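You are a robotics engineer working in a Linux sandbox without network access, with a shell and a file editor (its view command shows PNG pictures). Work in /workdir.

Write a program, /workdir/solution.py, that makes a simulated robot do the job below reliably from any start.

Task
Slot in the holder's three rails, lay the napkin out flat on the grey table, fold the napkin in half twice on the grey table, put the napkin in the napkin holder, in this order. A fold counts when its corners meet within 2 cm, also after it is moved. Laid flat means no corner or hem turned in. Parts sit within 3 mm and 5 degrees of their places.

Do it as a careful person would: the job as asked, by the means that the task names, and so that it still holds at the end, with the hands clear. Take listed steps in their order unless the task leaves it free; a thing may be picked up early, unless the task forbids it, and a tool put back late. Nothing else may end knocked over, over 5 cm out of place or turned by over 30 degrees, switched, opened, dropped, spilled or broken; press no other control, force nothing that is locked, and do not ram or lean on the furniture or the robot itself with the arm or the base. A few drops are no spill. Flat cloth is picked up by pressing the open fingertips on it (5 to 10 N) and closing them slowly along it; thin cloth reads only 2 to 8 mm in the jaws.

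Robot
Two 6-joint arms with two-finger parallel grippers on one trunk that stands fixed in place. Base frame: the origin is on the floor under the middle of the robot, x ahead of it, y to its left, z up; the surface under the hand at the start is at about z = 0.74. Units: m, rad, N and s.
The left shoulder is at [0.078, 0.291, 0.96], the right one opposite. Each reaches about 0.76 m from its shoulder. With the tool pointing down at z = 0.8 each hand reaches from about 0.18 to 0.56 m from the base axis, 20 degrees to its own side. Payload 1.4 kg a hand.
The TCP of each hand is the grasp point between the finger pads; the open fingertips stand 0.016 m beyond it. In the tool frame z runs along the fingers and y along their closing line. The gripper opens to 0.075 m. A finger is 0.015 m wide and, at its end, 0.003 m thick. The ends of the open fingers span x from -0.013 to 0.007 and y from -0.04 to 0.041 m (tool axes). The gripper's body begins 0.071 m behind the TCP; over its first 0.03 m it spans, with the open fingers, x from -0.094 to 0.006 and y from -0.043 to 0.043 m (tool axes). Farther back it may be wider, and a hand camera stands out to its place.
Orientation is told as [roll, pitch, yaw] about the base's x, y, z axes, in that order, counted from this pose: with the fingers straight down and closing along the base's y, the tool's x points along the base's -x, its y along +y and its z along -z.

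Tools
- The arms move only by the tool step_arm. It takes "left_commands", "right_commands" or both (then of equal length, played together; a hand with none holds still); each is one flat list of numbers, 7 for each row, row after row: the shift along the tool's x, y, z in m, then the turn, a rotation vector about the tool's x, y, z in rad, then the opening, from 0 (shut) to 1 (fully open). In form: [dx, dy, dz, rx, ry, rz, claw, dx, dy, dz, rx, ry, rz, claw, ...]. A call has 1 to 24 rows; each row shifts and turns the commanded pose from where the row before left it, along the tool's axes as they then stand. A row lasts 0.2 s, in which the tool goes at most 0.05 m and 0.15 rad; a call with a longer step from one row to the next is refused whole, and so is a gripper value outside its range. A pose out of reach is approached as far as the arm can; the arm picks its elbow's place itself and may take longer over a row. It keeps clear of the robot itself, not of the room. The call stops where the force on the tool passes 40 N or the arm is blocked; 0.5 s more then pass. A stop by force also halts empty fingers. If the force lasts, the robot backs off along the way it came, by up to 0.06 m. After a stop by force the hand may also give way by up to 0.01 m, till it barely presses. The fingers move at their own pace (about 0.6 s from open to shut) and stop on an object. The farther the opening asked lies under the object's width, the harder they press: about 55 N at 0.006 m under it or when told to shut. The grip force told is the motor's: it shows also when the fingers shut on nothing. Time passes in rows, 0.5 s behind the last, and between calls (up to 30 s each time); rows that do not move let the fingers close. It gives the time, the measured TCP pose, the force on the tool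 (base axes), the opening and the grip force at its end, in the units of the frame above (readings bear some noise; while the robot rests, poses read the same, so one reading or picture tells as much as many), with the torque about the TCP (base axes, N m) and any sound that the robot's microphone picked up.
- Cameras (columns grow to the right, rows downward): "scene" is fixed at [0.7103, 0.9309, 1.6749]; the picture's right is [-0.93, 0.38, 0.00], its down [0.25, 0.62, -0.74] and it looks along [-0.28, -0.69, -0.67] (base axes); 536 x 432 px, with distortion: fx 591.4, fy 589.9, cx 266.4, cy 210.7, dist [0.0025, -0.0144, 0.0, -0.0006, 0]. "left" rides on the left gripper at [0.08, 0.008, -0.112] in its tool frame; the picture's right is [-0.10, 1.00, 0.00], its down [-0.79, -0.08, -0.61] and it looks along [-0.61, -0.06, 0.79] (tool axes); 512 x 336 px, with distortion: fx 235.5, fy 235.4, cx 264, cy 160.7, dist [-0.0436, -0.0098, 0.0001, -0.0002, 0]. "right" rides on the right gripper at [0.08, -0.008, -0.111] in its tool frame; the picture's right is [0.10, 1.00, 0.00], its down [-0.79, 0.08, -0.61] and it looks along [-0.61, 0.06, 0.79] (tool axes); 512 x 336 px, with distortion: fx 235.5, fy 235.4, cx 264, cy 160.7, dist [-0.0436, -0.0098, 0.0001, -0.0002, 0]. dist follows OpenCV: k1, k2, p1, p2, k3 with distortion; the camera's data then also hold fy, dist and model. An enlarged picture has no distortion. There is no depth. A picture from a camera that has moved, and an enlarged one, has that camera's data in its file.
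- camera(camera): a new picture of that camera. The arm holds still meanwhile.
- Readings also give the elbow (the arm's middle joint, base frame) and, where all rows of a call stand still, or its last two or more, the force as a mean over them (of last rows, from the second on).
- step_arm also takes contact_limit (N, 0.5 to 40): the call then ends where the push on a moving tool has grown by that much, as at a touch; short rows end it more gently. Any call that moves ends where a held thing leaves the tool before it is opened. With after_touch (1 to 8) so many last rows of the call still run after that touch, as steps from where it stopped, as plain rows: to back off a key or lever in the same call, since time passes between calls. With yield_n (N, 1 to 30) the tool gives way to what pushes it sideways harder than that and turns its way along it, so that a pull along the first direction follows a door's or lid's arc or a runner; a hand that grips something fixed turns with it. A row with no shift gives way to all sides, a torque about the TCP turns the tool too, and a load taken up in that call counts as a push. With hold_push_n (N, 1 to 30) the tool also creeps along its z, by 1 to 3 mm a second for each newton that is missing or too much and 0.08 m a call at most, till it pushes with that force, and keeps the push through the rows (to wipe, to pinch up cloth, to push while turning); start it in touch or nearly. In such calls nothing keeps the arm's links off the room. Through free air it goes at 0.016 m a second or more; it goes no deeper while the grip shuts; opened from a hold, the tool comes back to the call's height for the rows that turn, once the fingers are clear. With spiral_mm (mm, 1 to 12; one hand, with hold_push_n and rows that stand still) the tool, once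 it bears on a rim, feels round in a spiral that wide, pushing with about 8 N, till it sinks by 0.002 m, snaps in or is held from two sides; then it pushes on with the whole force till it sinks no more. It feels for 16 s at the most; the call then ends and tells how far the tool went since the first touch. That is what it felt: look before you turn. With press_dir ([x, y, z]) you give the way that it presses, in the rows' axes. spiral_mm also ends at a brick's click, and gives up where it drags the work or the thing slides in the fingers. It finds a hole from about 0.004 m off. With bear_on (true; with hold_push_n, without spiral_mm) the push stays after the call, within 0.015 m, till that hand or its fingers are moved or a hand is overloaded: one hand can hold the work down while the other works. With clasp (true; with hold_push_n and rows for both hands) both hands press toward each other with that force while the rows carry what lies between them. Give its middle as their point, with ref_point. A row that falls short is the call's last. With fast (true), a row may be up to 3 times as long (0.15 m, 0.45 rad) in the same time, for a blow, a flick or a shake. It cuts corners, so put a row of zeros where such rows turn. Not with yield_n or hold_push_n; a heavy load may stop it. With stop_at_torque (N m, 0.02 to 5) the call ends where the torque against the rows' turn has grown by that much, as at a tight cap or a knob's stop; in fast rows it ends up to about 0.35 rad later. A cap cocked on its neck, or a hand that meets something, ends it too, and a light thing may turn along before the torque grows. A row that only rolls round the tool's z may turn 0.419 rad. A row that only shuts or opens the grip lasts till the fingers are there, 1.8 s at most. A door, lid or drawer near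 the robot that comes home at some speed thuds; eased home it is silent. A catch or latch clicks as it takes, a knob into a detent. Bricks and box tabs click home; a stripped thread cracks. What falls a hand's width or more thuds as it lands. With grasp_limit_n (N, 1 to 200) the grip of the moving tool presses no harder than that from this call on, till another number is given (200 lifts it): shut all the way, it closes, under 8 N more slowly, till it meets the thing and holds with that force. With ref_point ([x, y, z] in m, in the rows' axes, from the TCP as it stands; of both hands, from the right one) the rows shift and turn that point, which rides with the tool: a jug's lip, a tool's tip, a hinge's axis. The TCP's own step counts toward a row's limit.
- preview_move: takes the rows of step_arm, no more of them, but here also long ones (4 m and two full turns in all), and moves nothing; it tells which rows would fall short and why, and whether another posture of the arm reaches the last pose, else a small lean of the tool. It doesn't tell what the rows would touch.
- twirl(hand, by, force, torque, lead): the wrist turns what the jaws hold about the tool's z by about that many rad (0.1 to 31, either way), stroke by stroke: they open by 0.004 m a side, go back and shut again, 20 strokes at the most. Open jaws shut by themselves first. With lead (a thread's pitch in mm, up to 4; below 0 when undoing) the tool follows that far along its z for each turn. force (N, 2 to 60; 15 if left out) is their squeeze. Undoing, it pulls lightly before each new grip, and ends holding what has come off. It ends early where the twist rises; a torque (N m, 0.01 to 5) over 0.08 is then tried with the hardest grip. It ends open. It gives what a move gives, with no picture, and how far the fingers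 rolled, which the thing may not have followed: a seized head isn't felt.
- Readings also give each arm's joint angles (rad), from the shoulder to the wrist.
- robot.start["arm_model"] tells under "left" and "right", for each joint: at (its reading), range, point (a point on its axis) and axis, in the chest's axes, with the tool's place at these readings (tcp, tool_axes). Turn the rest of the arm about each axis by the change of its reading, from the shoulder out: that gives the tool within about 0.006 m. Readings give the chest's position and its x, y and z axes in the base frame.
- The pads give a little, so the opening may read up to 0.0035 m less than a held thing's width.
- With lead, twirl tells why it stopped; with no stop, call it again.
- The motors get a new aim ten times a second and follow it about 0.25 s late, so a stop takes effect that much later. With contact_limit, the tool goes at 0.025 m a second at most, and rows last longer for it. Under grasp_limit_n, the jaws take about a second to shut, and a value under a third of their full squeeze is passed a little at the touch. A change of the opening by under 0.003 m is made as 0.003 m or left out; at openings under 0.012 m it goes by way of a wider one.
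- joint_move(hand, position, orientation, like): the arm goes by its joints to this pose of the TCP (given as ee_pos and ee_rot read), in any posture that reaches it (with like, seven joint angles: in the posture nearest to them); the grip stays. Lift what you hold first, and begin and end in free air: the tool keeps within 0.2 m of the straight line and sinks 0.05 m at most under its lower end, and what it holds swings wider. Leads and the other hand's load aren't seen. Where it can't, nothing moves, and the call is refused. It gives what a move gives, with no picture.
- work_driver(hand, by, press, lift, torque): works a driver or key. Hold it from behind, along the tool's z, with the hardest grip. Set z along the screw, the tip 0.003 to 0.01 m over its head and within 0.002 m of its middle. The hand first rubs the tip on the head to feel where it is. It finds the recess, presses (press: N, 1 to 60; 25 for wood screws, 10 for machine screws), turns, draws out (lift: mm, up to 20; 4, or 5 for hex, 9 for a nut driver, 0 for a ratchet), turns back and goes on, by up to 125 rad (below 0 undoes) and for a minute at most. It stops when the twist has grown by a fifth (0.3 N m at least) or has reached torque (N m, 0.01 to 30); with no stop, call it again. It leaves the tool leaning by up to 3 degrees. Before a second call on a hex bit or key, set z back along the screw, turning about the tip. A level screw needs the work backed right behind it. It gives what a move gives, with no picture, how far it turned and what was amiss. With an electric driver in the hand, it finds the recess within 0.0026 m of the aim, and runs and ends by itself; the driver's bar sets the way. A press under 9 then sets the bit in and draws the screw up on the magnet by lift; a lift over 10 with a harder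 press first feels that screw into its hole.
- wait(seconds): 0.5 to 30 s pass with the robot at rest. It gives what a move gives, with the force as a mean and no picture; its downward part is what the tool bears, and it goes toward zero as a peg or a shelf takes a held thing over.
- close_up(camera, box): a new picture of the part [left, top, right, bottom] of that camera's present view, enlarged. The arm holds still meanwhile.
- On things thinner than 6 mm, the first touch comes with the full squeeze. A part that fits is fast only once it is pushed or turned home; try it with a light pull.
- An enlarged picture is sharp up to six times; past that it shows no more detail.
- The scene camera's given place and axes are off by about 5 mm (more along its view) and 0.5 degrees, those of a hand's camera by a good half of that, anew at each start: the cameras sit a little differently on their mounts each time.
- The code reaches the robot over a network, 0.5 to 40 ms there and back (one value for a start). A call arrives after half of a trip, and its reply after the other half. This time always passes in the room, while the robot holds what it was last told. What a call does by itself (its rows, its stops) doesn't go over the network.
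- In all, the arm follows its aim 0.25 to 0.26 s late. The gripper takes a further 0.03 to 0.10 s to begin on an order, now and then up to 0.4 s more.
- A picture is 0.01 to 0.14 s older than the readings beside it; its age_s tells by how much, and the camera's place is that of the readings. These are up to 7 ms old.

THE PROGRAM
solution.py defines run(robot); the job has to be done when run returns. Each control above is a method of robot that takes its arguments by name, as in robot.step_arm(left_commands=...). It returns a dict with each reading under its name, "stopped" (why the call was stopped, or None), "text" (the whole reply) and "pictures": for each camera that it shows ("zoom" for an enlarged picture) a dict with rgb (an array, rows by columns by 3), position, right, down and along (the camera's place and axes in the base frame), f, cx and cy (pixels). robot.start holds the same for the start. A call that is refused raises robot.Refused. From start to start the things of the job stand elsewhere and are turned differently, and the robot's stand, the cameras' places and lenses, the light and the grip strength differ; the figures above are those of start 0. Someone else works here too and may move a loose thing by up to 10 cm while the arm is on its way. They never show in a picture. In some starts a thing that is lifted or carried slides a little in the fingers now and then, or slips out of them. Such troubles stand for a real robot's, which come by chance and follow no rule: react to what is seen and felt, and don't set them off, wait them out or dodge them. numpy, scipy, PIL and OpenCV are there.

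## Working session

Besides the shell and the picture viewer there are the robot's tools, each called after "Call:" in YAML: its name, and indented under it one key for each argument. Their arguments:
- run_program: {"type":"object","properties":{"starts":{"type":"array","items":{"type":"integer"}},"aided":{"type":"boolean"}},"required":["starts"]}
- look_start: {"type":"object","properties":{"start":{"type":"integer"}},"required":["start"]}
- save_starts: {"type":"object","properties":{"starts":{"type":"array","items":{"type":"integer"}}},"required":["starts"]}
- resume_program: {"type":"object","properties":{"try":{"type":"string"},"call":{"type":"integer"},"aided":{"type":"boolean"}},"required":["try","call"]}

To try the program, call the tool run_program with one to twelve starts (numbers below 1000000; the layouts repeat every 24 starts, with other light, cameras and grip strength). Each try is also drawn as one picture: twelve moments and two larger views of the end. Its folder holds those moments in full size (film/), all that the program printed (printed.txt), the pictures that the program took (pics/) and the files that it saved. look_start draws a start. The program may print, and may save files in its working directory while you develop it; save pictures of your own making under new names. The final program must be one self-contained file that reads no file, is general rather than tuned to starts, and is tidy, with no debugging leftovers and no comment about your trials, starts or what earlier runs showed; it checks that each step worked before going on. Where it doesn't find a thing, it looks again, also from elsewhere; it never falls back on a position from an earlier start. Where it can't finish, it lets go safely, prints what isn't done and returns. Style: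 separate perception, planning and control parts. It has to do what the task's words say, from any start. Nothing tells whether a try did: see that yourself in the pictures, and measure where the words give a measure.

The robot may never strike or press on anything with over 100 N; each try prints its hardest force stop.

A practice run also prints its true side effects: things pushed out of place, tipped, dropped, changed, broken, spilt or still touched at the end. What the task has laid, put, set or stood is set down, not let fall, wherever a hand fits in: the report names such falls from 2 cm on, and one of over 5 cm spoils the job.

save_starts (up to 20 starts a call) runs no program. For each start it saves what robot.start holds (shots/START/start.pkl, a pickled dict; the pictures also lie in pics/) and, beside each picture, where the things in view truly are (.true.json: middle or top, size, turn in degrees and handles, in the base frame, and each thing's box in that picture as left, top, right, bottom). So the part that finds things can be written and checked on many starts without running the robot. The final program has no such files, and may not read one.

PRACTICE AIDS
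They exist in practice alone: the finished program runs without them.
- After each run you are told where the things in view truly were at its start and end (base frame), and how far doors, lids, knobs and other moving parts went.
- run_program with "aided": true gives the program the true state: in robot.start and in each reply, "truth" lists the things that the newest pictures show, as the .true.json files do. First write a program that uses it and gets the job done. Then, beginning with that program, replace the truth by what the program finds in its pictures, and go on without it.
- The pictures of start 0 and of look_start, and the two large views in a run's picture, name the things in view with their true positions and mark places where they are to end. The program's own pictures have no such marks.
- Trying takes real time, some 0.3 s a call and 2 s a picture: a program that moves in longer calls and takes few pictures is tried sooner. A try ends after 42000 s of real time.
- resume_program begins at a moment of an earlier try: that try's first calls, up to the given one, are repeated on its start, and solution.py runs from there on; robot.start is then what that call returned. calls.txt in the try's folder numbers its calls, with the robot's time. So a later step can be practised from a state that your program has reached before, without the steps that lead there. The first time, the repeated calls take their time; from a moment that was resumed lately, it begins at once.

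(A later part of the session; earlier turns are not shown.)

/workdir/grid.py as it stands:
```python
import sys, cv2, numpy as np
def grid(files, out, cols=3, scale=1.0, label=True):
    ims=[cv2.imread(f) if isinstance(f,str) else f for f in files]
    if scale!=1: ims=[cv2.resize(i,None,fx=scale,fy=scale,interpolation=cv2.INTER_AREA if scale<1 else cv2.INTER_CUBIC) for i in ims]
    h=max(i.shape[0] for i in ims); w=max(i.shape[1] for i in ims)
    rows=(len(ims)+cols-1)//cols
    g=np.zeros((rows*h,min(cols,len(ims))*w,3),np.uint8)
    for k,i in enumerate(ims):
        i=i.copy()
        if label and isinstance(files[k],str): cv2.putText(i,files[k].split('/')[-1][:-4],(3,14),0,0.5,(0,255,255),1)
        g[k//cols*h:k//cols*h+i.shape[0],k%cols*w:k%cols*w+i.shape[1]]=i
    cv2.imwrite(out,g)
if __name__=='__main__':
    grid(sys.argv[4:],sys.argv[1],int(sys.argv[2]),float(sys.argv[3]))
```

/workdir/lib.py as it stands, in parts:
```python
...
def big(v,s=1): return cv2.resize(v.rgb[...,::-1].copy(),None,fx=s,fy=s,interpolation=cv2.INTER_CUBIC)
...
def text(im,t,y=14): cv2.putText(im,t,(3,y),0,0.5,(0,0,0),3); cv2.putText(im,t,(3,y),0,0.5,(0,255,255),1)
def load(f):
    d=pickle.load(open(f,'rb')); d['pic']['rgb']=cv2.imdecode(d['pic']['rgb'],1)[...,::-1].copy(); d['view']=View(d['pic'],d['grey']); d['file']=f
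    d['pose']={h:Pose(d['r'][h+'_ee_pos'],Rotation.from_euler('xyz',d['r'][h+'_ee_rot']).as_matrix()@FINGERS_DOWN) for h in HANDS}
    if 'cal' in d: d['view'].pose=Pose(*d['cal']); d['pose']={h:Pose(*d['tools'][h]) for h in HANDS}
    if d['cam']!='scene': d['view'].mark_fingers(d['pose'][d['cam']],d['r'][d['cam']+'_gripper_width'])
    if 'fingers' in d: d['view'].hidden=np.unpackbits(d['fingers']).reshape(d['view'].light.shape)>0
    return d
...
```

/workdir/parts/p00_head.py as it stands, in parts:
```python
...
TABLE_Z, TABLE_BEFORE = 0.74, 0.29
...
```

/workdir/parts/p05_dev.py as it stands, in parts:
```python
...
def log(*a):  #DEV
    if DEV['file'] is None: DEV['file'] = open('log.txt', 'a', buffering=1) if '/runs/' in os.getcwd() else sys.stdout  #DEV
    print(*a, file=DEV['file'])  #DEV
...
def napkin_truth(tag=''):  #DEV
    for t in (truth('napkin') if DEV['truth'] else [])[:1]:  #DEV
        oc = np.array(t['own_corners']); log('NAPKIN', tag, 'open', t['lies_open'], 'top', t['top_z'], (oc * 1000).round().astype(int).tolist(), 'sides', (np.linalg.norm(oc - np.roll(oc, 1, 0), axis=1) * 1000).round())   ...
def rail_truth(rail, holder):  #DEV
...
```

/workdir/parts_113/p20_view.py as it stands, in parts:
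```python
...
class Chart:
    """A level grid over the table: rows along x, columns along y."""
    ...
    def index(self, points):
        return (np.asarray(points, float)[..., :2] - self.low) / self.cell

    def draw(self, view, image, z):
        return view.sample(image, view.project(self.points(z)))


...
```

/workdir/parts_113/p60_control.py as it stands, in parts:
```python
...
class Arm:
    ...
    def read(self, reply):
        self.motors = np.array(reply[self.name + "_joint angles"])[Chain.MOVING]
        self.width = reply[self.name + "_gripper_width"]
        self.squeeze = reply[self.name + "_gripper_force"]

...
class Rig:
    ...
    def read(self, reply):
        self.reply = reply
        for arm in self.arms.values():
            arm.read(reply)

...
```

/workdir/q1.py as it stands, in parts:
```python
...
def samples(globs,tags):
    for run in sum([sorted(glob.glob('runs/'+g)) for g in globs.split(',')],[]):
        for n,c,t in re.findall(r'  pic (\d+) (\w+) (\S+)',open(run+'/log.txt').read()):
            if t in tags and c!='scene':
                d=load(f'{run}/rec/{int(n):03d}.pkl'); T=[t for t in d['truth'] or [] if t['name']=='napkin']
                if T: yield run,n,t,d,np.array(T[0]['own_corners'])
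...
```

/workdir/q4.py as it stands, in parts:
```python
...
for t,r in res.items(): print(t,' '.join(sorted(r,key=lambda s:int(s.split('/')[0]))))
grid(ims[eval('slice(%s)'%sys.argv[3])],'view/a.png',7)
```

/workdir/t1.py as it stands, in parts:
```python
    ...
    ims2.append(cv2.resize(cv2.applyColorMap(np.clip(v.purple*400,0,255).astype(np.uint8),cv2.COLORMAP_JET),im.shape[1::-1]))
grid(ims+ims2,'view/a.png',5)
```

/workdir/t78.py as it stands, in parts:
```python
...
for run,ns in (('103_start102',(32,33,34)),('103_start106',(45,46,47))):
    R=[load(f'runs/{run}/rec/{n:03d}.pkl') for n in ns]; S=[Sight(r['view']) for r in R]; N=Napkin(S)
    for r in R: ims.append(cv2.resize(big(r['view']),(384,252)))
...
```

```bash
cd /workdir
cat ly.py; python ly.py '114_*'; for s in 170 171 172 173 175 177; do echo $s $(grep "^GAPS4" runs/114_start$s/log.txt | sed 's/.* \([0-9]*\)\.\]/\1/'); done; cat parts/p45*
```

```text
import sys,glob,re,ast,numpy as np
# per stage: layers 2,3,4 (bottom to top of the quarter) relative to layer 1, in the sheet frame
for g in sys.argv[1:]:
  for d in sorted(glob.glob('runs/'+g)):
    o=None; out=[]; n4=0; laid=0
    LL=open(d+'/log.txt').readlines()
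    for i,l in enumerate(LL):
        if l.startswith('SHEET') and o is not None: m=re.findall(r'\[([^\]]*)\]',l); out.append('{'+'x'.join(m[1].replace('.','').split())+' r'+m[2].split()[0][:-1]+'}') if m[2].split() else 0
        if l.startswith(('  scooped','  far')): out.append(' '.join(l.split()))
        if l.startswith(('ERROR','HALT','Traceback')): out.append(l[:80])
        if not l.startswith('NAPKIN'): continue
        nx=[x for x in LL[i:i+4] if x.startswith('SHEET')]; qy=float(nx[0].split(']')[1].split()[0]) if nx else -1.53
        tag=l.split()[1]; c=np.array(ast.literal_eval(l[l.index('[['):l.index(']]')+2]))[:,:2].astype(float)
        def fr(y): return c[o]@np.array([[np.cos(y),-np.sin(y)],[np.sin(y),np.cos(y)]])
        f=lambda v:','.join(str(int(round(x))) for x in v)
        mx=int(np.linalg.norm(c[:,None]-c[None],axis=-1).max())
        if tag=='z-pinched':
            far=np.argsort(c[:,1])[:2]; near=np.argsort(c[:,1])[2:]; far=far[np.argsort(c[far,0])]; near=near[np.argsort(c[near,0])]; o=[far[0],far[1],near[1],near[0]]; n4=laid=0
            out.append('\n  pinch L%d R%d'%(np.linalg.norm(c[o[2]]-c[o[3]]),np.linalg.norm(c[o[0]]-c[o[1]])))
        elif o is None: continue
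        elif tag in('z-before','z-ready','z-mid','check2') or tag=='z-laid' and not laid: p=fr(-.55); out.append(f'{tag[2:]} F{f(p[1]-p[0])} N{f(p[2]-p[3])}'); laid=1
        elif tag in('check4','under','z-tow','z-shut'):
            p=(fr(np.pi-.3 if not n4 else qy)*[1,-1])[[1,0,3,2]]; out.append(('\n    ' if tag in('check4',) and not n4 else '')+f'{tag} '+' '.join(f(q-p[0]) for q in p[1:])+f' ={mx}'); n4+=1
    print(d[5:],' | '.join(out))
114_start167 
  pinch L291 R290 | laid F3,-2 N8,2 | before F2,-2 N8,2 | ready F3,-2 N8,2 | 
    check4 10,-6 10,-11 9,-15 =17 | {168x179 r15} | {321x217 r107} | {268x326 r197} | {330x274 r194} | {330x308 r99} | {328x314 r109} | {330x315 r242} | {330x317 r241} | {330x314 r252} | {330x283 r71} | {330x281 r129} | {330x281 r138} | {330x272 r218} | {330x261 r225} | {330x281 r226} | {330x316 r208} | {308x293 r130} | {329x300 r183} | {330x326 r235} | {330x306 r253} | {322x258 r106} | {252x251 r108} | {234x310 r91} | {238x319 r94} | {230x320 r94} | {269x257 r177} | {330x318 r273} | {330x315 r257} | {330x309 r260} | {330x319 r260} | {330x317 r237}
114_start168 
  pinch L291 R290 | laid F20,17 N12,1 | before F19,17 N12,3 | ready F19,17 N11,2 | 
    check4 -13,-20 -5,-3 -27,0 =27 | {164x168 r7} | {317x256 r152}
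114_start169 
  pinch L297 R294 | laid F-11,4 N-4,0 | before F-11,4 N-2,0 | ready F-11,4 N-3,-1 | 
    check4 22,-9 10,-4 13,-6 =24 | {174x172 r9} | {312x267 r124} | {301x217 r51} | {254x305 r91} | {214x332 r103} | {272x332 r162} | {327x324 r213} | {330x292 r211} | {330x300 r223} | {330x316 r270} | {330x312 r274} | {330x311 r274} | {329x287 r228} | {204x269 r104} | {209x298 r65} | {212x336 r90} | {247x331 r12} | {331x327 r13} | {331x325 r14} | {324x319 r26} | {328x326 r11} | 
  pinch L292 R282 | laid F-29,-5 N-6,-1 | before F-28,-6 N-6,-1 | ready F-28,-6 N-7,-2 | 
    check4 41,4 17,16 25,13 =41 | {173x170 r10} | {305x280 r147} | {300x229 r82} | {247x224 r22} | {276x216 r33} | {276x217 r37} | {276x217 r37} | {259x266 r44} | {327x250 r38} | {218x316 r82} | {256x312 r43} | {327x326 r20} | {275x328 r20}
114_start170 
  pinch L289 R293 | laid F-5,8 N-5,2 | before F-6,7 N-5,2 | ready F-5,8 N-5,0 | 
    check4 9,-5 -5,-2 -1,-2 =14 | {169x167 r7} | check4 9,-5 -3,-2 1,-3 =12 | {171x168 r5} | check4 9,-5 -2,-4 3,-5 =11 | {171x168 r5} | check4 8,-4 -1,-3 2,-3 =10 | {170x167 r5} | check4 9,-5 -2,-4 3,-4 =11 | {170x167 r5} | scooped 0.0028 | z-tow 10,-3 1,-4 6,-3 =10 | check4 2,-2 -3,-1 -2,-1 =5 | {168x160 r10}
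114_start171 
  pinch L296 R295 | laid F-4,2 N-2,0 | before F-4,2 N-2,0 | ready F-4,3 N-1,0 | 
    check4 12,-4 9,-1 9,-2 =13 | {174x166 r8} | check4 13,-4 9,-1 9,-2 =13 | {144x164 r5} | {310x324 r189} | {306x246 r82} | {311x193 r32} | {261x224 r56} | {277x201 r30} | {270x237 r74} | {274x228 r72} | {243x291 r94} | {300x311 r105} | {267x311 r148} | {330x281 r195} | {321x266 r175} | {314x262 r171} | {327x289 r218} | {330x276 r59} | {330x276 r229} | {330x289 r205} | {237x248 r98} | {247x262 r99} | {234x260 r110} | {330x274 r241} | {330x269 r240} | {330x270 r246} | {232x267 r82} | {260x272 r32} | {320x273 r40} | {330x278 r250} | {327x283 r197} | {280x271 r147} | {330x294 r91} | {330x285 r123} | {330x288 r138} | {330x288 r137} | {330x283 r142} | {330x286 r162} | {330x310 r222} | {330x310 r225} | {330x313 r223} | {330x309 r233}
114_start172 
  pinch L295 R287 | laid F-7,9 N-4,-1 | before F-7,9 N-4,-1 | ready F-7,9 N-4,-1 | 
    check4 17,-14 11,-5 12,-5 =21 | {177x170 r6} | {318x305 r174} | {308x194 r31} | {302x200 r45} | {286x256 r77} | {323x288 r56} | {261x327 r16} | {330x328 r8} | {330x328 r8} | {284x333 r6} | {331x332 r6} | 
  pinch L295 R297 | laid F-4,1 N-1,2 | before F-5,2 N-2,1 | ready F-3,2 N-2,1 | 
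    check4 13,-5 9,0 9,-1 =14 | {176x165 r7} | check4 14,-4 9,1 9,0 =14 | {167x169 r6} | check4 14,-4 10,1 10,1 =14 | {171x167 r5} | scooped 0.0029 | z-tow 13,-2 9,2 7,2 =13 | check4 7,-3 5,2 1,4 =9 | {170x160 r6}
114_start173 
  pinch L295 R293 | laid F8,-6 N1,6 | before F7,-5 N3,7 | ready F7,-4 N2,6 | 
    check4 6,-7 -9,-3 -9,-1 =16 | {167x169 r9} | check4 7,-6 -3,-5 -8,-6 =14 | {162x168 r7} | check4 8,-7 -1,-6 -2,-4 =10 | {164x167 r7} | scooped 0.0026 | z-tow 8,-5 5,-4 7,-2 =9 | check4 5,-5 5,-6 3,-4 =7 | {166x163 r5}
114_start174 
  pinch L293 R264 | laid F-3,23 N-1,13 | before F-3,22 N-1,13 | ready F-3,23 N-3,14 | 
    check4 18,-51 -13,-3 -1,3 =56 | {173x181 r9} | check4 17,-52 -11,-5 2,2 =55 | {155x182 r12} | check4 18,-51 -8,-6 6,1 =53 | {154x181 r11} | check4 18,-50 -9,-5 6,2 =53 | {154x180 r13} | scooped 0.0028 | z-tow 26,-48 -9,-5 6,3 =55 | check4 15,-47 -12,-5 3,-1 =50 | {170x173 r4} | {268x330 r94} | {329x242 r226} | {265x244 r49} | {319x327 r199} | {232x330 r116} | {253x331 r146} | {320x310 r199} | {327x320 r133} | {330x312 r241} | {330x318 r223} | {330x319 r222} | {329x301 r222} | {306x323 r177} | {319x323 r205} | {330x277 r254} | {258x276 r118} | {248x305 r75} | {239x322 r12} | {328x321 r14} | {320x327 r9} | {325x328 r6} | 
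  pinch L285 R286 | laid F5,-3 N21,16 | before F4,-3 N21,15 | {331x192 r25} | {202x310 r80} | {330x305 r74} | {330x305 r72} | {330x299 r78} | {327x311 r234} | {328x288 r169} | {330x319 r243}
114_start175 
  pinch L293 R288 | laid F3,7 N-2,3 | before F2,6 N0,5 | ready F3,7 N0,2 | 
    check4 6,-10 7,-4 4,-5 =12 | {174x166 r7} | check4 7,-10 8,-3 10,-9 =13 | {160x167 r7} | check4 7,-9 8,-4 11,-9 =14 | {159x166 r7} | check4 7,-10 8,-5 12,-12 =16 | {160x165 r7} | check4 7,-10 8,-5 12,-12 =16 | {160x166 r6} | scooped 0.0028 | z-tow 9,-8 9,-3 8,-6 =12 | check4 2,-6 4,-1 1,-4 =6 | {169x162 r5}
114_start176 
  pinch L294 R295 | laid F4,1 N7,2 | before F5,2 N6,2 | ready F5,1 N7,2 | 
    check4 8,-10 4,5 -3,7 =20 | {168x173 r7} | {308x281 r109} | {253x281 r133} | {230x294 r109} | {290x229 r66} | {253x271 r100} | {330x273 r96} | {271x273 r111} | {278x274 r140} | {238x270 r42} | {329x271 r24} | {321x272 r35} | {329x268 r29} | {255x282 r31} | {331x268 r26} | {324x273 r17} | {246x272 r71} | {255x267 r26} | {325x266 r16} | {280x277 r16} | {331x267 r22} | {275x277 r17} | {330x276 r19} | {279x279 r16} | {331x273 r21} | {299x276 r17} | {331x270 r21} | {277x281 r24} | {330x276 r14} | {279x276 r15} | {329x273 r12} | {300x274 r32} | {331x273 r12}
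114_start177 
  pinch L296 R293 | laid F-1,5 N-10,11 | before F-1,5 N-11,10 | ready F-1,5 N-12,10 | 
    check4 6,-7 -8,5 -6,6 =18 | {166x168 r6} | check4 7,-7 -7,2 -4,3 =17 | {170x167 r8} | check4 7,-7 -7,2 -4,3 =16 | {168x166 r10} | check4 7,-7 -7,2 -3,2 =16 | {168x168 r10} | scooped 0.0026 | z-tow 7,-6 -3,3 1,3 =13 | check4 2,-5 -4,4 -4,4 =10 | {166x163 r8}
114_start178 
  pinch L274 R288 | laid F14,13 N5,22 | before F14,13 N4,22 | ready F15,12 N4,14 | 
    check4 7,-20 14,0 14,-25 =29 | {174x180 r19} | {311x242 r126} | {306x191 r38} | {241x203 r43}
170 14 12 11 10 11 5
171 13 13
172 22 14 14 15 9
173 16 14 11 8
175 12 14 14 17 17 6
177 18 17 17 17 11


# =============================================================================
# Planning: the folds
# =============================================================================

HALF_SIDE = NAPKIN_SIDE / 2
AHEAD, LEFT = direction(0.0), direction(np.pi / 2)


def half_place(holder):
    """Where the halved napkin is to lie for both hands to reach its near end: x runs along it, y from its crease to its hems."""
    corner = [0.39, min(holder.p[1] - np.interp(holder.p[0], (0.45, 0.49), (0.205, 0.17)), 0.02), TABLE_Z]
    return flat_pose(corner, -0.55) @ Pose([HALF_SIDE, -HALF_SIDE / 2, 0.0])


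class CreasePoses:
    """The poses of hands that hold the first crease, on its way from the pinched line to its place.

    The frames' x point at the hems. BITE is how far the cloth reaches up between the fingers."""

    BITE = 0.02

    def __init__(self, left, right, place):
        self.end = place @ flat_pose([0.0, -HALF_SIDE / 2, 0.0], np.pi / 2)
        self.line = flat_pose(at_height((left.tip + right.tip) / 2, TABLE_Z + 0.012), heading(left.tip - right.tip) - np.pi / 2)
        self.holds = {arm: self.line.inverse() @ tip_pose(at_height(arm.tip, (arm.goal @ FINGERTIP)[2]), arm.pose.R) for arm in (left, right)}

    def station(self, arm, back, height, tilt=0.5):
        """The hand so far before the end and so high, its fingers pointing at the hems by as near to tilt as they can."""
        poses = [self.end @ Pose([self.BITE + back, 0.0, height], rot([0.0, -each, 0.0])) @ self.holds[arm]
                 for each in sorted(np.arange(-4, 12) * 0.1, key=lambda other: abs(other - tilt))]
        return next((pose for pose in poses if can_hold(arm, pose)), poses[0])

    def path(self, arm):
        """Up till both halves hang free, and then back and down so that they trail."""
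        free = HALF_SIDE - 0.028
        top = self.station(arm, free + 0.12, free + 0.042)
        return ([arching(self.line @ self.holds[arm], top, part, up) for part, up in ((0.0, 0.35), (0.15, 0.7), (0.4, 1.0), (0.7, 1.0), (1.0, 1.0))],
                [self.station(arm, *where) for where in ((free - 0.03, free - 0.015), (0.012, 0.025), (-0.003, 0.012))])


def scoop_pose(lower_tip, way, roll, opening, lean=1.04):
    """A hand that points this way with one finger over the other, as flat as the table lets it.

    At no roll the camera is on its left, and roll takes it down."""
    axes = tool_axes(way - np.pi / 2 + roll, lean * direction(way))
    return tip_pose(np.asarray(lower_tip) + (opening / 2 + 0.002) * np.sign(axes[2, 1]) * axes[:, 1], axes)


class HemPoses:
    """The hands' poses for the second fold, in the frame of the halved napkin's near open corner.

    The right hand takes the crease near its end and lifts it. The left one puts a finger under the raised hem,
    runs along it to the corner and takes both layers by their faces."""

    HOLD, GRIP = np.array([0.044, 0.026 - HALF_SIDE, 0.0]), np.array([0.03, -0.042, 0.012])

    @staticmethod
    def holding(tip, raised=0.0, opening=0.0):
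        """The right hand at the crease; raised, from 0 to 1, tips the end of the crease up."""
        return scoop_pose(tip, np.pi / 2 + 0.15, -0.3 * raised, opening, 1.04 + 0.16 * raised)

    @staticmethod
    def tracing(tip, roll=0.0, opening=JAW_TRAVEL):
        """The left hand at the hem; roll keeps it clear of the other hand and of the stand."""
        return scoop_pose(tip, -0.5 - 0.15 * roll, roll, opening)


class HemTurn:
    """The way of the held hem in the second fold: up, away from the robot while the free half trails, and back over that half.

    corners has, for each hand, the frame of the lower corner that its own is to meet, and holds where its fingertip lies from its own.
    A station is x, height, pitch and the part of the way gone to those frames. DOWN lists legs: a speed, stations, and how far
    from their places the corners are then looked for. slope is how much higher the left hand holds the hanging sheet."""

    RISE = ((0.03, 0.1, 0.4, 0.0), (0.0, 0.22, 0.7, 0.4), (-0.11, 0.32, 0.7))
    DOWN = ((0.015, ((0.02, 0.275, 0.7), (0.12, 0.21, 0.6), (0.17, 0.16, 0.5), (0.13, 0.12, 0.4)), 0.08),
            (0.012, ((0.08, 0.065, 0.1),), 0.045),
            (0.012, ((0.03, 0.012, 0.0),), 0.0))
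    DEPTH = 0.036

    def __init__(self, frame, holds):
        self.holds, self.slope = holds, 0.015
        sides = {arm: Pose(((frame.inverse() @ arm.goal @ FINGERTIP)[1] - hold[1]) * LEFT) for arm, hold in holds.items()}
        self.begins = {arm: frame @ side for arm, side in sides.items()}
        self.corners = {arm: flat_pose(frame.p + [0.02, -0.015, 0.0], -0.3) @ side for arm, side in sides.items()}

    @property
    def place(self):
        one, other = self.corners.values()
        return one.toward(other, 0.5) @ flat_pose([HALF_SIDE / 2, 0.0, 0.0], np.pi)

    def aim(self, seen):
        """Moves the frames to where the corners were seen. One that was not seen goes with the other."""
        log('  lower', {a.name: None if s is None else (s[:2] * 1000).round() for a, s in seen.items()})  #DEV
        found = [shift for shift in seen.values() if shift is not None]
        mean = np.mean(found or [np.zeros(3)], axis=0)
        for arm, shift in seen.items():
            self.corners[arm] @= Pose(mean if shift is None else mean + np.clip(shift - mean, -0.015 * AHEAD, 0.015 * AHEAD))

    def pose(self, arm, x, height, pitch, part=1.0, opening=0.0):
        """A hand that holds the hem from its side; pitch points the cloth down."""
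        own, other = self.corners[arm], next(corner for each, corner in self.corners.items() if each is not arm)
        depth, y, _ = self.holds[arm]
        height += arm.side * np.interp(height, (0.1, 0.2), (0.0, self.slope / 2))
        tip = [x + (own.inverse() @ other.p)[0] * abs(y) / HALF_SIDE, y, height] + (depth - self.DEPTH) * rot(2 * pitch * LEFT) @ AHEAD
        hand = (HemPoses.tracing if arm.side > 0 else HemPoses.holding)(tip, 0.0, opening)
        return self.begins[arm].toward(own, part) @ hand.turned(pitch * LEFT, tip)

    def leaving(self, arm, aside, opening):
        return self.pose(arm, 0.03 - aside / 8, 0.011, 0.0, 1.0, opening).shifted(aside * arm.side * self.corners[arm].R[:, 1])
```

```bash
cd /workdir && cat > rv.py <<'E'
# rounds viewer: plan of the napkin before each grip (true corners, grips) and the hang picture
from lib import *
import re,ast
ims=[]
for run in sum([sorted(glob.glob('runs/'+g)) for g in sys.argv[1].split(',')],[]):
    L=open(run+'/log.txt').read().split('\n'); sur=[]; cur=None; items=[]
    for l in L:
        m=re.match(r'  pic (\d+) (\w+) (\S+)',l)
        if m and m[3].startswith('survey'):
            if m[3]!=cur: sur=[]; cur=m[3]
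            sur.append(int(m[1]))
        elif m and m[3]=='z-check': cur=None
        elif l.startswith('GRIPS'): items.append([list(sur),l,None])
        elif m and m[3]=='z-hang' and items: items[-1][2]=int(m[1])
    for sur,l,h in items[eval('slice(%s)'%sys.argv[2])]:
        ds=[load(f'{run}/rec/{n:03d}.pkl') for n in sur[:2]]; T=[t for t in ds[0]['truth'] or [] if t['name']=='napkin'] or [t for t in ds[1]['truth'] if t['name']=='napkin']
        c=np.array(T[0]['own_corners']); mid=np.array(T[0]['centre']); ch=Chart(mid-.235,mid+.235,.002)
        P=[np.dstack([ch.draw(d['view'],d['view'].rgb[...,k],TABLE_Z+.005) for k in (2,1,0)]) for d in ds]; H=[ch.draw(d['view'],~d['view'].hidden,TABLE_Z+.005)>.5 for d in ds]
        k=int(H[1][60:-60,40:-40].sum()>H[0][60:-60,40:-40].sum()); im=np.where(H[k][...,None],P[k],P[1-k]); im=np.clip(im*150/np.median(im),0,255).astype(np.uint8)
        for i,p in enumerate(c): q=tuple(int(v) for v in ch.index(p)[::-1]); cv2.circle(im,q,2,(0,255,255),-1); cv2.putText(im,str(i),q,0,.4,(0,255,255))
        for g in ast.literal_eval(l[6:l.rindex(']')+1]): cv2.circle(im,tuple(int(v) for v in ch.index(g[0])[::-1]),7,(0,255,0),1)
        text(im,run[-3:]+' '+l.split()[-1].replace('toward','T'))
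        hg=np.zeros_like(im) if h is None else cv2.resize(big(load(f'{run}/rec/{h:03d}.pkl')['view']),im.shape[1::-1],interpolation=cv2.INTER_AREA)
        ims.append(np.vstack([im,hg]))
grid(ims,'view/a.png',8)
E
python rv.py 114_start168 0,24; cat parts/p30*; sed -n '1,/^def stroke/p' parts/p44*
```

```text
# =============================================================================
# Perception: the napkin
# =============================================================================

TABLE_CHART = Chart((0.1, -0.75), (0.9, 0.5), 0.002)


class Corner:
    """A tip of the napkin's outline. flaw is small where it looks like one of its own corners, lying flat."""

    def __init__(self, point, inward, hems, flaw):
        self.point, self.inward, self.hems, self.flaw = point, inward, hems, flaw


class Sight:
    """What one picture shows of purple cloth, drawn on the table's plan."""

    def __init__(self, view, z=TABLE_Z + 0.001):
        self.view, self.z = view, z
        points = TABLE_CHART.points(z)
        pixels = view.project(points)
        self.known = view.faces(points, 0.6) & view.shows(pixels, 2) & (view.sample(view.hidden, pixels) == 0)
        self.distance = np.where(self.known, np.linalg.norm(points - view.pose.p, axis=-1), np.inf)
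        self.purple = view.sample(view.purple, pixels) * self.known
        self.light = view.sample(view.light, pixels)
        strong = self.purple[self.purple > 0.18]
        self.level = 0.5 * np.median(strong) if strong.size else 0.18
        self.cloth = ndimage.binary_fill_holes(ndimage.binary_opening(self.purple > self.level, np.ones((2, 2))))

    @property
    def rim(self):
        return self.cloth & ndimage.binary_dilation(self.known & ~self.cloth)

    def outline(self, region):
        """Points 1.5 mm apart round the cloth that lies in the region, and which of them are truly seen."""
        labels = ndimage.label(self.cloth)[0]
        counts = np.bincount(labels[region & self.cloth], minlength=1)
        if counts.max() < 100:
            return np.zeros((0, 3)), np.zeros(0, bool)
        piece = labels == counts.argmax()
        near = ndimage.binary_dilation(piece, iterations=2)
        shade = np.where(ndimage.binary_erosion(piece), 2 * self.level, self.purple * near).astype(np.float32)
        fine = cv2.resize(shade, None, fx=3, fy=3, interpolation=cv2.INTER_LINEAR) > self.level
        ring = max(cv2.findContours(fine.astype(np.uint8), cv2.RETR_EXTERNAL, cv2.CHAIN_APPROX_NONE)[0], key=len)
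        ring = ndimage.gaussian_filter1d((ring[:, 0, ::-1] - 1) / 3, 2, axis=0, mode="wrap")
        if cv2.contourArea(ring.astype(np.float32), True) < 0:
            ring = ring[::-1]
        run = np.r_[0, np.cumsum(np.linalg.norm(np.diff(ring, axis=0), axis=1))] * TABLE_CHART.cell
        ring = np.stack([np.interp(np.arange(0, run[-1], 0.0015), run, ring[:, i]) for i in (0, 1)], axis=1)
        seen = ndimage.binary_erosion(self.known, iterations=2)[tuple(np.round(ring).astype(int).T)]
        return TABLE_CHART.point(ring, self.z), seen

    def corners(self, region):
        points, seen = self.outline(region)
        if len(points) < 60:
            return []
        back, on = np.roll(points, 13, axis=0) - points, np.roll(points, -13, axis=0) - points
        angles = np.arctan2(np.cross(on, back)[:, 2], (on * back).sum(axis=1)) % (2 * np.pi)
        tips = (angles == ndimage.minimum_filter1d(angles, 17, mode="wrap")) & (angles < np.radians(152))
        return [self.corner_at(points, i) for i in np.flatnonzero(tips)
                if seen.take(np.arange(i - 12, i + 13), mode="wrap").all()]

    def corner_at(self, points, index):
        """Fits the two hems that meet at this point of the outline."""
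        hems, wobble = [], 0.0
        for sign in (1, -1):
            hem = points.take(index + sign * np.arange(3, 19), axis=0, mode="wrap")
            _, spread, axes = np.linalg.svd(hem - hem.mean(axis=0))
            hems.append((hem.mean(axis=0), axes[0] * np.sign(axes[0] @ (hem[-1] - hem[0]))))
            wobble += spread[1] / 4
        (first, one), (second, two) = hems
        angle, inward = np.arccos(np.clip(one @ two, -1, 1)), unit(one + two)
        meet = first + one * np.linalg.lstsq(np.c_[one, -two], second - first, rcond=None)[0][0]
        blunt = norm(meet - points[index])
        point = meet if blunt < 0.005 else points[index]
        wedge = np.array([point + a * one + b * two for a in np.linspace(0.005, 0.03, 7) for b in np.linspace(0.005, 0.03, 7)])
        shading = ndimage.map_coordinates(self.light, TABLE_CHART.index(wedge).T, order=1).std()
        flaws = np.array([(angle - np.pi / 2) / 0.2, wobble / 0.001, blunt / 0.003, shading / 0.06])
        corner = Corner(point, inward, (one, two), norm(flaws))
        corner.flaws = flaws  #DEV
        return corner


class Napkin:
    """The napkin as several pictures show it together. found is False if none does."""

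    def __init__(self, sights, keep_out=None):
        self.sights = sights
        nearest = np.argmin([sight.distance for sight in sights], axis=0)
        known = np.any([sight.known for sight in sights], axis=0)
        cloth = np.take_along_axis(np.array([sight.cloth for sight in sights]), nearest[None], axis=0)[0]
        labels = ndimage.label(cloth if keep_out is None else cloth & ~keep_out)[0]
        counts = np.bincount(labels[labels > 0], minlength=1)
        self.found = counts.max() * TABLE_CHART.cell ** 2 > 0.004
        if not self.found:
            return
        self.mask = ndimage.binary_fill_holes(labels == counts.argmax())
        self.points = TABLE_CHART.point(np.argwhere(self.mask), TABLE_Z)
        self.centre, self.area = self.points.mean(axis=0), len(self.points) * TABLE_CHART.cell ** 2
        self.unseen = TABLE_CHART.point(np.argwhere(ndimage.binary_dilation(self.mask, iterations=6) & ~known & ~self.mask),
                                        TABLE_Z)
        self.corners = []
        for corner in sorted((c for sight in sights for c in sight.corners(self.mask)), key=lambda c: c.flaw):
            if all(norm(corner.point - other.point) > 0.025 for other in self.corners):
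                self.corners.append(corner)

    def spots(self, toward):
        """Places where both open fingers stand well on the cloth, those ahead of its middle in this direction first."""
        depth = ndimage.distance_transform_edt(self.mask)[self.mask] * TABLE_CHART.cell
        inside = self.points[depth >= min(0.04, depth.max())]
        front = ((inside - self.centre) @ toward).max()
        return [inside[np.linalg.norm(inside - self.centre - part * front * toward, axis=1).argmin()] for part in (1.0, 0.7, 0.4, 0.0)]


# =============================================================================
# Planning: where to take the napkin
# =============================================================================

class Grip:
    """A pinch of cloth next to a tip of its outline. It raises a pleat along the hem that runs most nearly toward `toward`.

    Wide jaws take all layers, narrow ones often just the uppermost."""

    WIDE, NARROW, CREST = 0.068, 0.046, 0.046

    def __init__(self, arm, corner, toward, opening):
        self.arm, self.corner, self.toward, self.opening = arm, corner, toward, opening
        self.pose, self.cost = None, np.inf

    @property
    def point(self):
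        return self.pose @ FINGERTIP

    @property
    def at_corner(self):
        return self.corner.flaw < 2.6

    @property
    def hem(self):
        return max(self.corner.hems, key=lambda hem: hem @ self.toward) if self.at_corner else self.toward

    def plan(self, cloth, holder, lean=0.0):
        """Finds how the hand can stand at the tip, and where. Tells whether it can."""
        point = at_height(self.corner.point + 0.06 * self.corner.inward - 0.028 * self.hem, TABLE_Z)
        self.pose, self.cost = pinch_pose(self.arm, point, heading(self.hem), 1.6, holder, lean)
        if self.cost > 0.6:
            pose, cost = pinch_pose(self.arm, point, heading(-self.hem), 0.55, holder, -lean)
            if cost + 0.3 < self.cost:
                self.pose, self.cost = pose, cost + 0.3
        return self.pose is not None and self.place(cloth, holder)

    def place(self, cloth, holder, margin=0.006):
        """Shifts the pinch to the place nearest to the tip that has both fingers on the cloth. Tells whether there is one."""
        tip, closing = self.corner.point, self.pose.R[:, 1]
        inset = self.CREST - margin if self.at_corner else self.opening / 2 + 0.003
        pads = np.array([side * inset * closing + s * unit(np.cross(closing, UP)) for side in (-1, 1) for s in (-0.006, 0.006)])
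        shifts = Chart((-0.07, -0.07), (0.07, 0.07), 0.002).points(0.0).reshape(-1, 3)
        depth = ndimage.distance_transform_edt(cloth) * TABLE_CHART.cell
        index = TABLE_CHART.index((tip + shifts)[:, None] + pads)
        fits = ndimage.map_coordinates(depth, np.moveaxis(index, -1, 0), order=1).min(axis=1) > margin
        fits &= np.abs(holder.inverse() @ ((tip + shifts)[:, None] + pads))[..., :2].max(axis=-1).min(axis=1) > BASE_HALF + 0.012
        fits &= ((tip + shifts)[:, None] + pads)[..., 0].min(axis=1) > holder.p[0] - TABLE_BEFORE + 0.005
        if not fits.any():
            return False
        point = at_height(tip + shifts[fits][np.linalg.norm(shifts[fits], axis=1).argmin()], TABLE_Z)
        pose = tip_pose(point, self.pose.R)
        if not can_pinch(self.arm, pose, holder):
            pose = pinch_pose(self.arm, point, tool_yaw(pose), 0.27, holder)[0]
        self.pose = self.pose if pose is None else pose
        return pose is not None


def backed_off(pose, back=0.09):
    return pose.shifted(-back * pose.R[:, 2])


def hovering(pose):
    return pose.shifted(0.08 * UP)


def grip_choices(napkin):
    """The corner-like tips, and the outermost points all round."""
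    choices = [corner for corner in napkin.corners if corner.flaw < 3.5]
    for angle in np.arange(0, 2 * np.pi, np.pi / 8):
        tip = napkin.points[(napkin.points @ direction(angle)).argmax()]
        if all(norm(tip - other.point) > 0.03 for other in choices):
            inward = unit(napkin.points[np.linalg.norm(napkin.points - tip, axis=1) < 0.04].mean(axis=0) - tip)
            choices.append(Corner(tip, inward, (rot(0.7 * UP) @ inward, rot(-0.7 * UP) @ inward), 4.5))
    return choices


def hem_side(napkin, one, two):
    """The direction, square to the line between two tips, in which less cloth lies beyond it, and how far that reaches."""
    normal = unit(np.cross(two.point - one.point, UP))
    return min(((sign * normal, ((napkin.points - one.point) @ (sign * normal)).max()) for sign in (1, -1)), key=lambda side: side[1])


def tip_cost(corner, shun):
    """Small for a tip that looks like one of the napkin's own corners. shun lists places, each with a cost of its own."""
    return 2.25 * np.log(np.clip(corner.flaw, 0.8, 4.5)) + sum(cost for place, cost in shun if norm(corner.point - place) < 0.06)


def likely_hems(napkin, shun):
    """Pairs of tips, the left one first, each with a cost that is small if they may well be the corners of one hem."""
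    pairs, share = [], napkin.area / NAPKIN_SIDE ** 2
    for one, two in itertools.combinations(sorted(grip_choices(napkin), key=lambda corner: -corner.point[1]), 2):
        spare = norm(two.point - one.point) - NAPKIN_SIDE
        if spare > -0.18:
            cost = share * (47 * hem_side(napkin, one, two)[1] + 36 * max(0.0, -spare)) + 66 * np.clip(spare - 0.01, 0.0, 0.1)
            pairs.append((cost + tip_cost(one, shun) + tip_cost(two, shun) + 3 * share * unit(two.point - one.point)[1], one, two))
    return sorted(pairs, key=lambda pair: pair[0])


def choose_grips(napkin, hems, arms, holder, opening):
    """The cost of the likeliest of these hems that the hands reach, and a grip for each hand on it. None if they reach none."""
    best = (np.inf, None)
    for cost, one, two in hems[:12]:
        line, outer = unit(two.point - one.point), hem_side(napkin, one, two)[0]
        if cost > best[0] or line[1] > -0.1:
            continue
        grips = [Grip(arm, corner, unit(arm.side * line + 0.35 * outer * (corner.flaw < 2.6)), opening) for arm, corner in zip(arms, (one, two))]
        for lean in (0.0, 0.3, 0.6):
            if not all(grip.plan(napkin.mask, holder, lean) for grip in grips):
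                break
            if clearance({grip.arm: grip.pose for grip in grips}) > 0.035:
                best = min(best, (cost + sum(2 * max(0.0, grip.cost - 0.4) for grip in grips), grips), key=lambda pair: pair[0])
                break
    return best


def bring_within_reach(napkin, one, two, holder):
    """The motion of the napkin on the table that sets these two tips abreast before the hands, beside the holder."""
    turn = Pose().turned(np.clip(wrap(np.pi / 2 - heading(one.point - two.point)), -0.8, 0.8) * UP, napkin.centre)
    tips, points = turn @ np.array([one.point, two.point]), turn @ napkin.points
    ahead = max(np.clip(tips[:, 0].mean(), 0.32, 0.47) - tips[:, 0].mean(), holder.p[0] - TABLE_BEFORE - 0.03 - points[:, 0].min())
    aside = min(-0.06 - tips[:, 1].mean(), holder.p[1] - BASE_HALF - 0.03 - points[:, 1].max())
    return turn.shifted([ahead, aside, 0.0])


def stroke(arm, spot, motion, yaws, holder):
```

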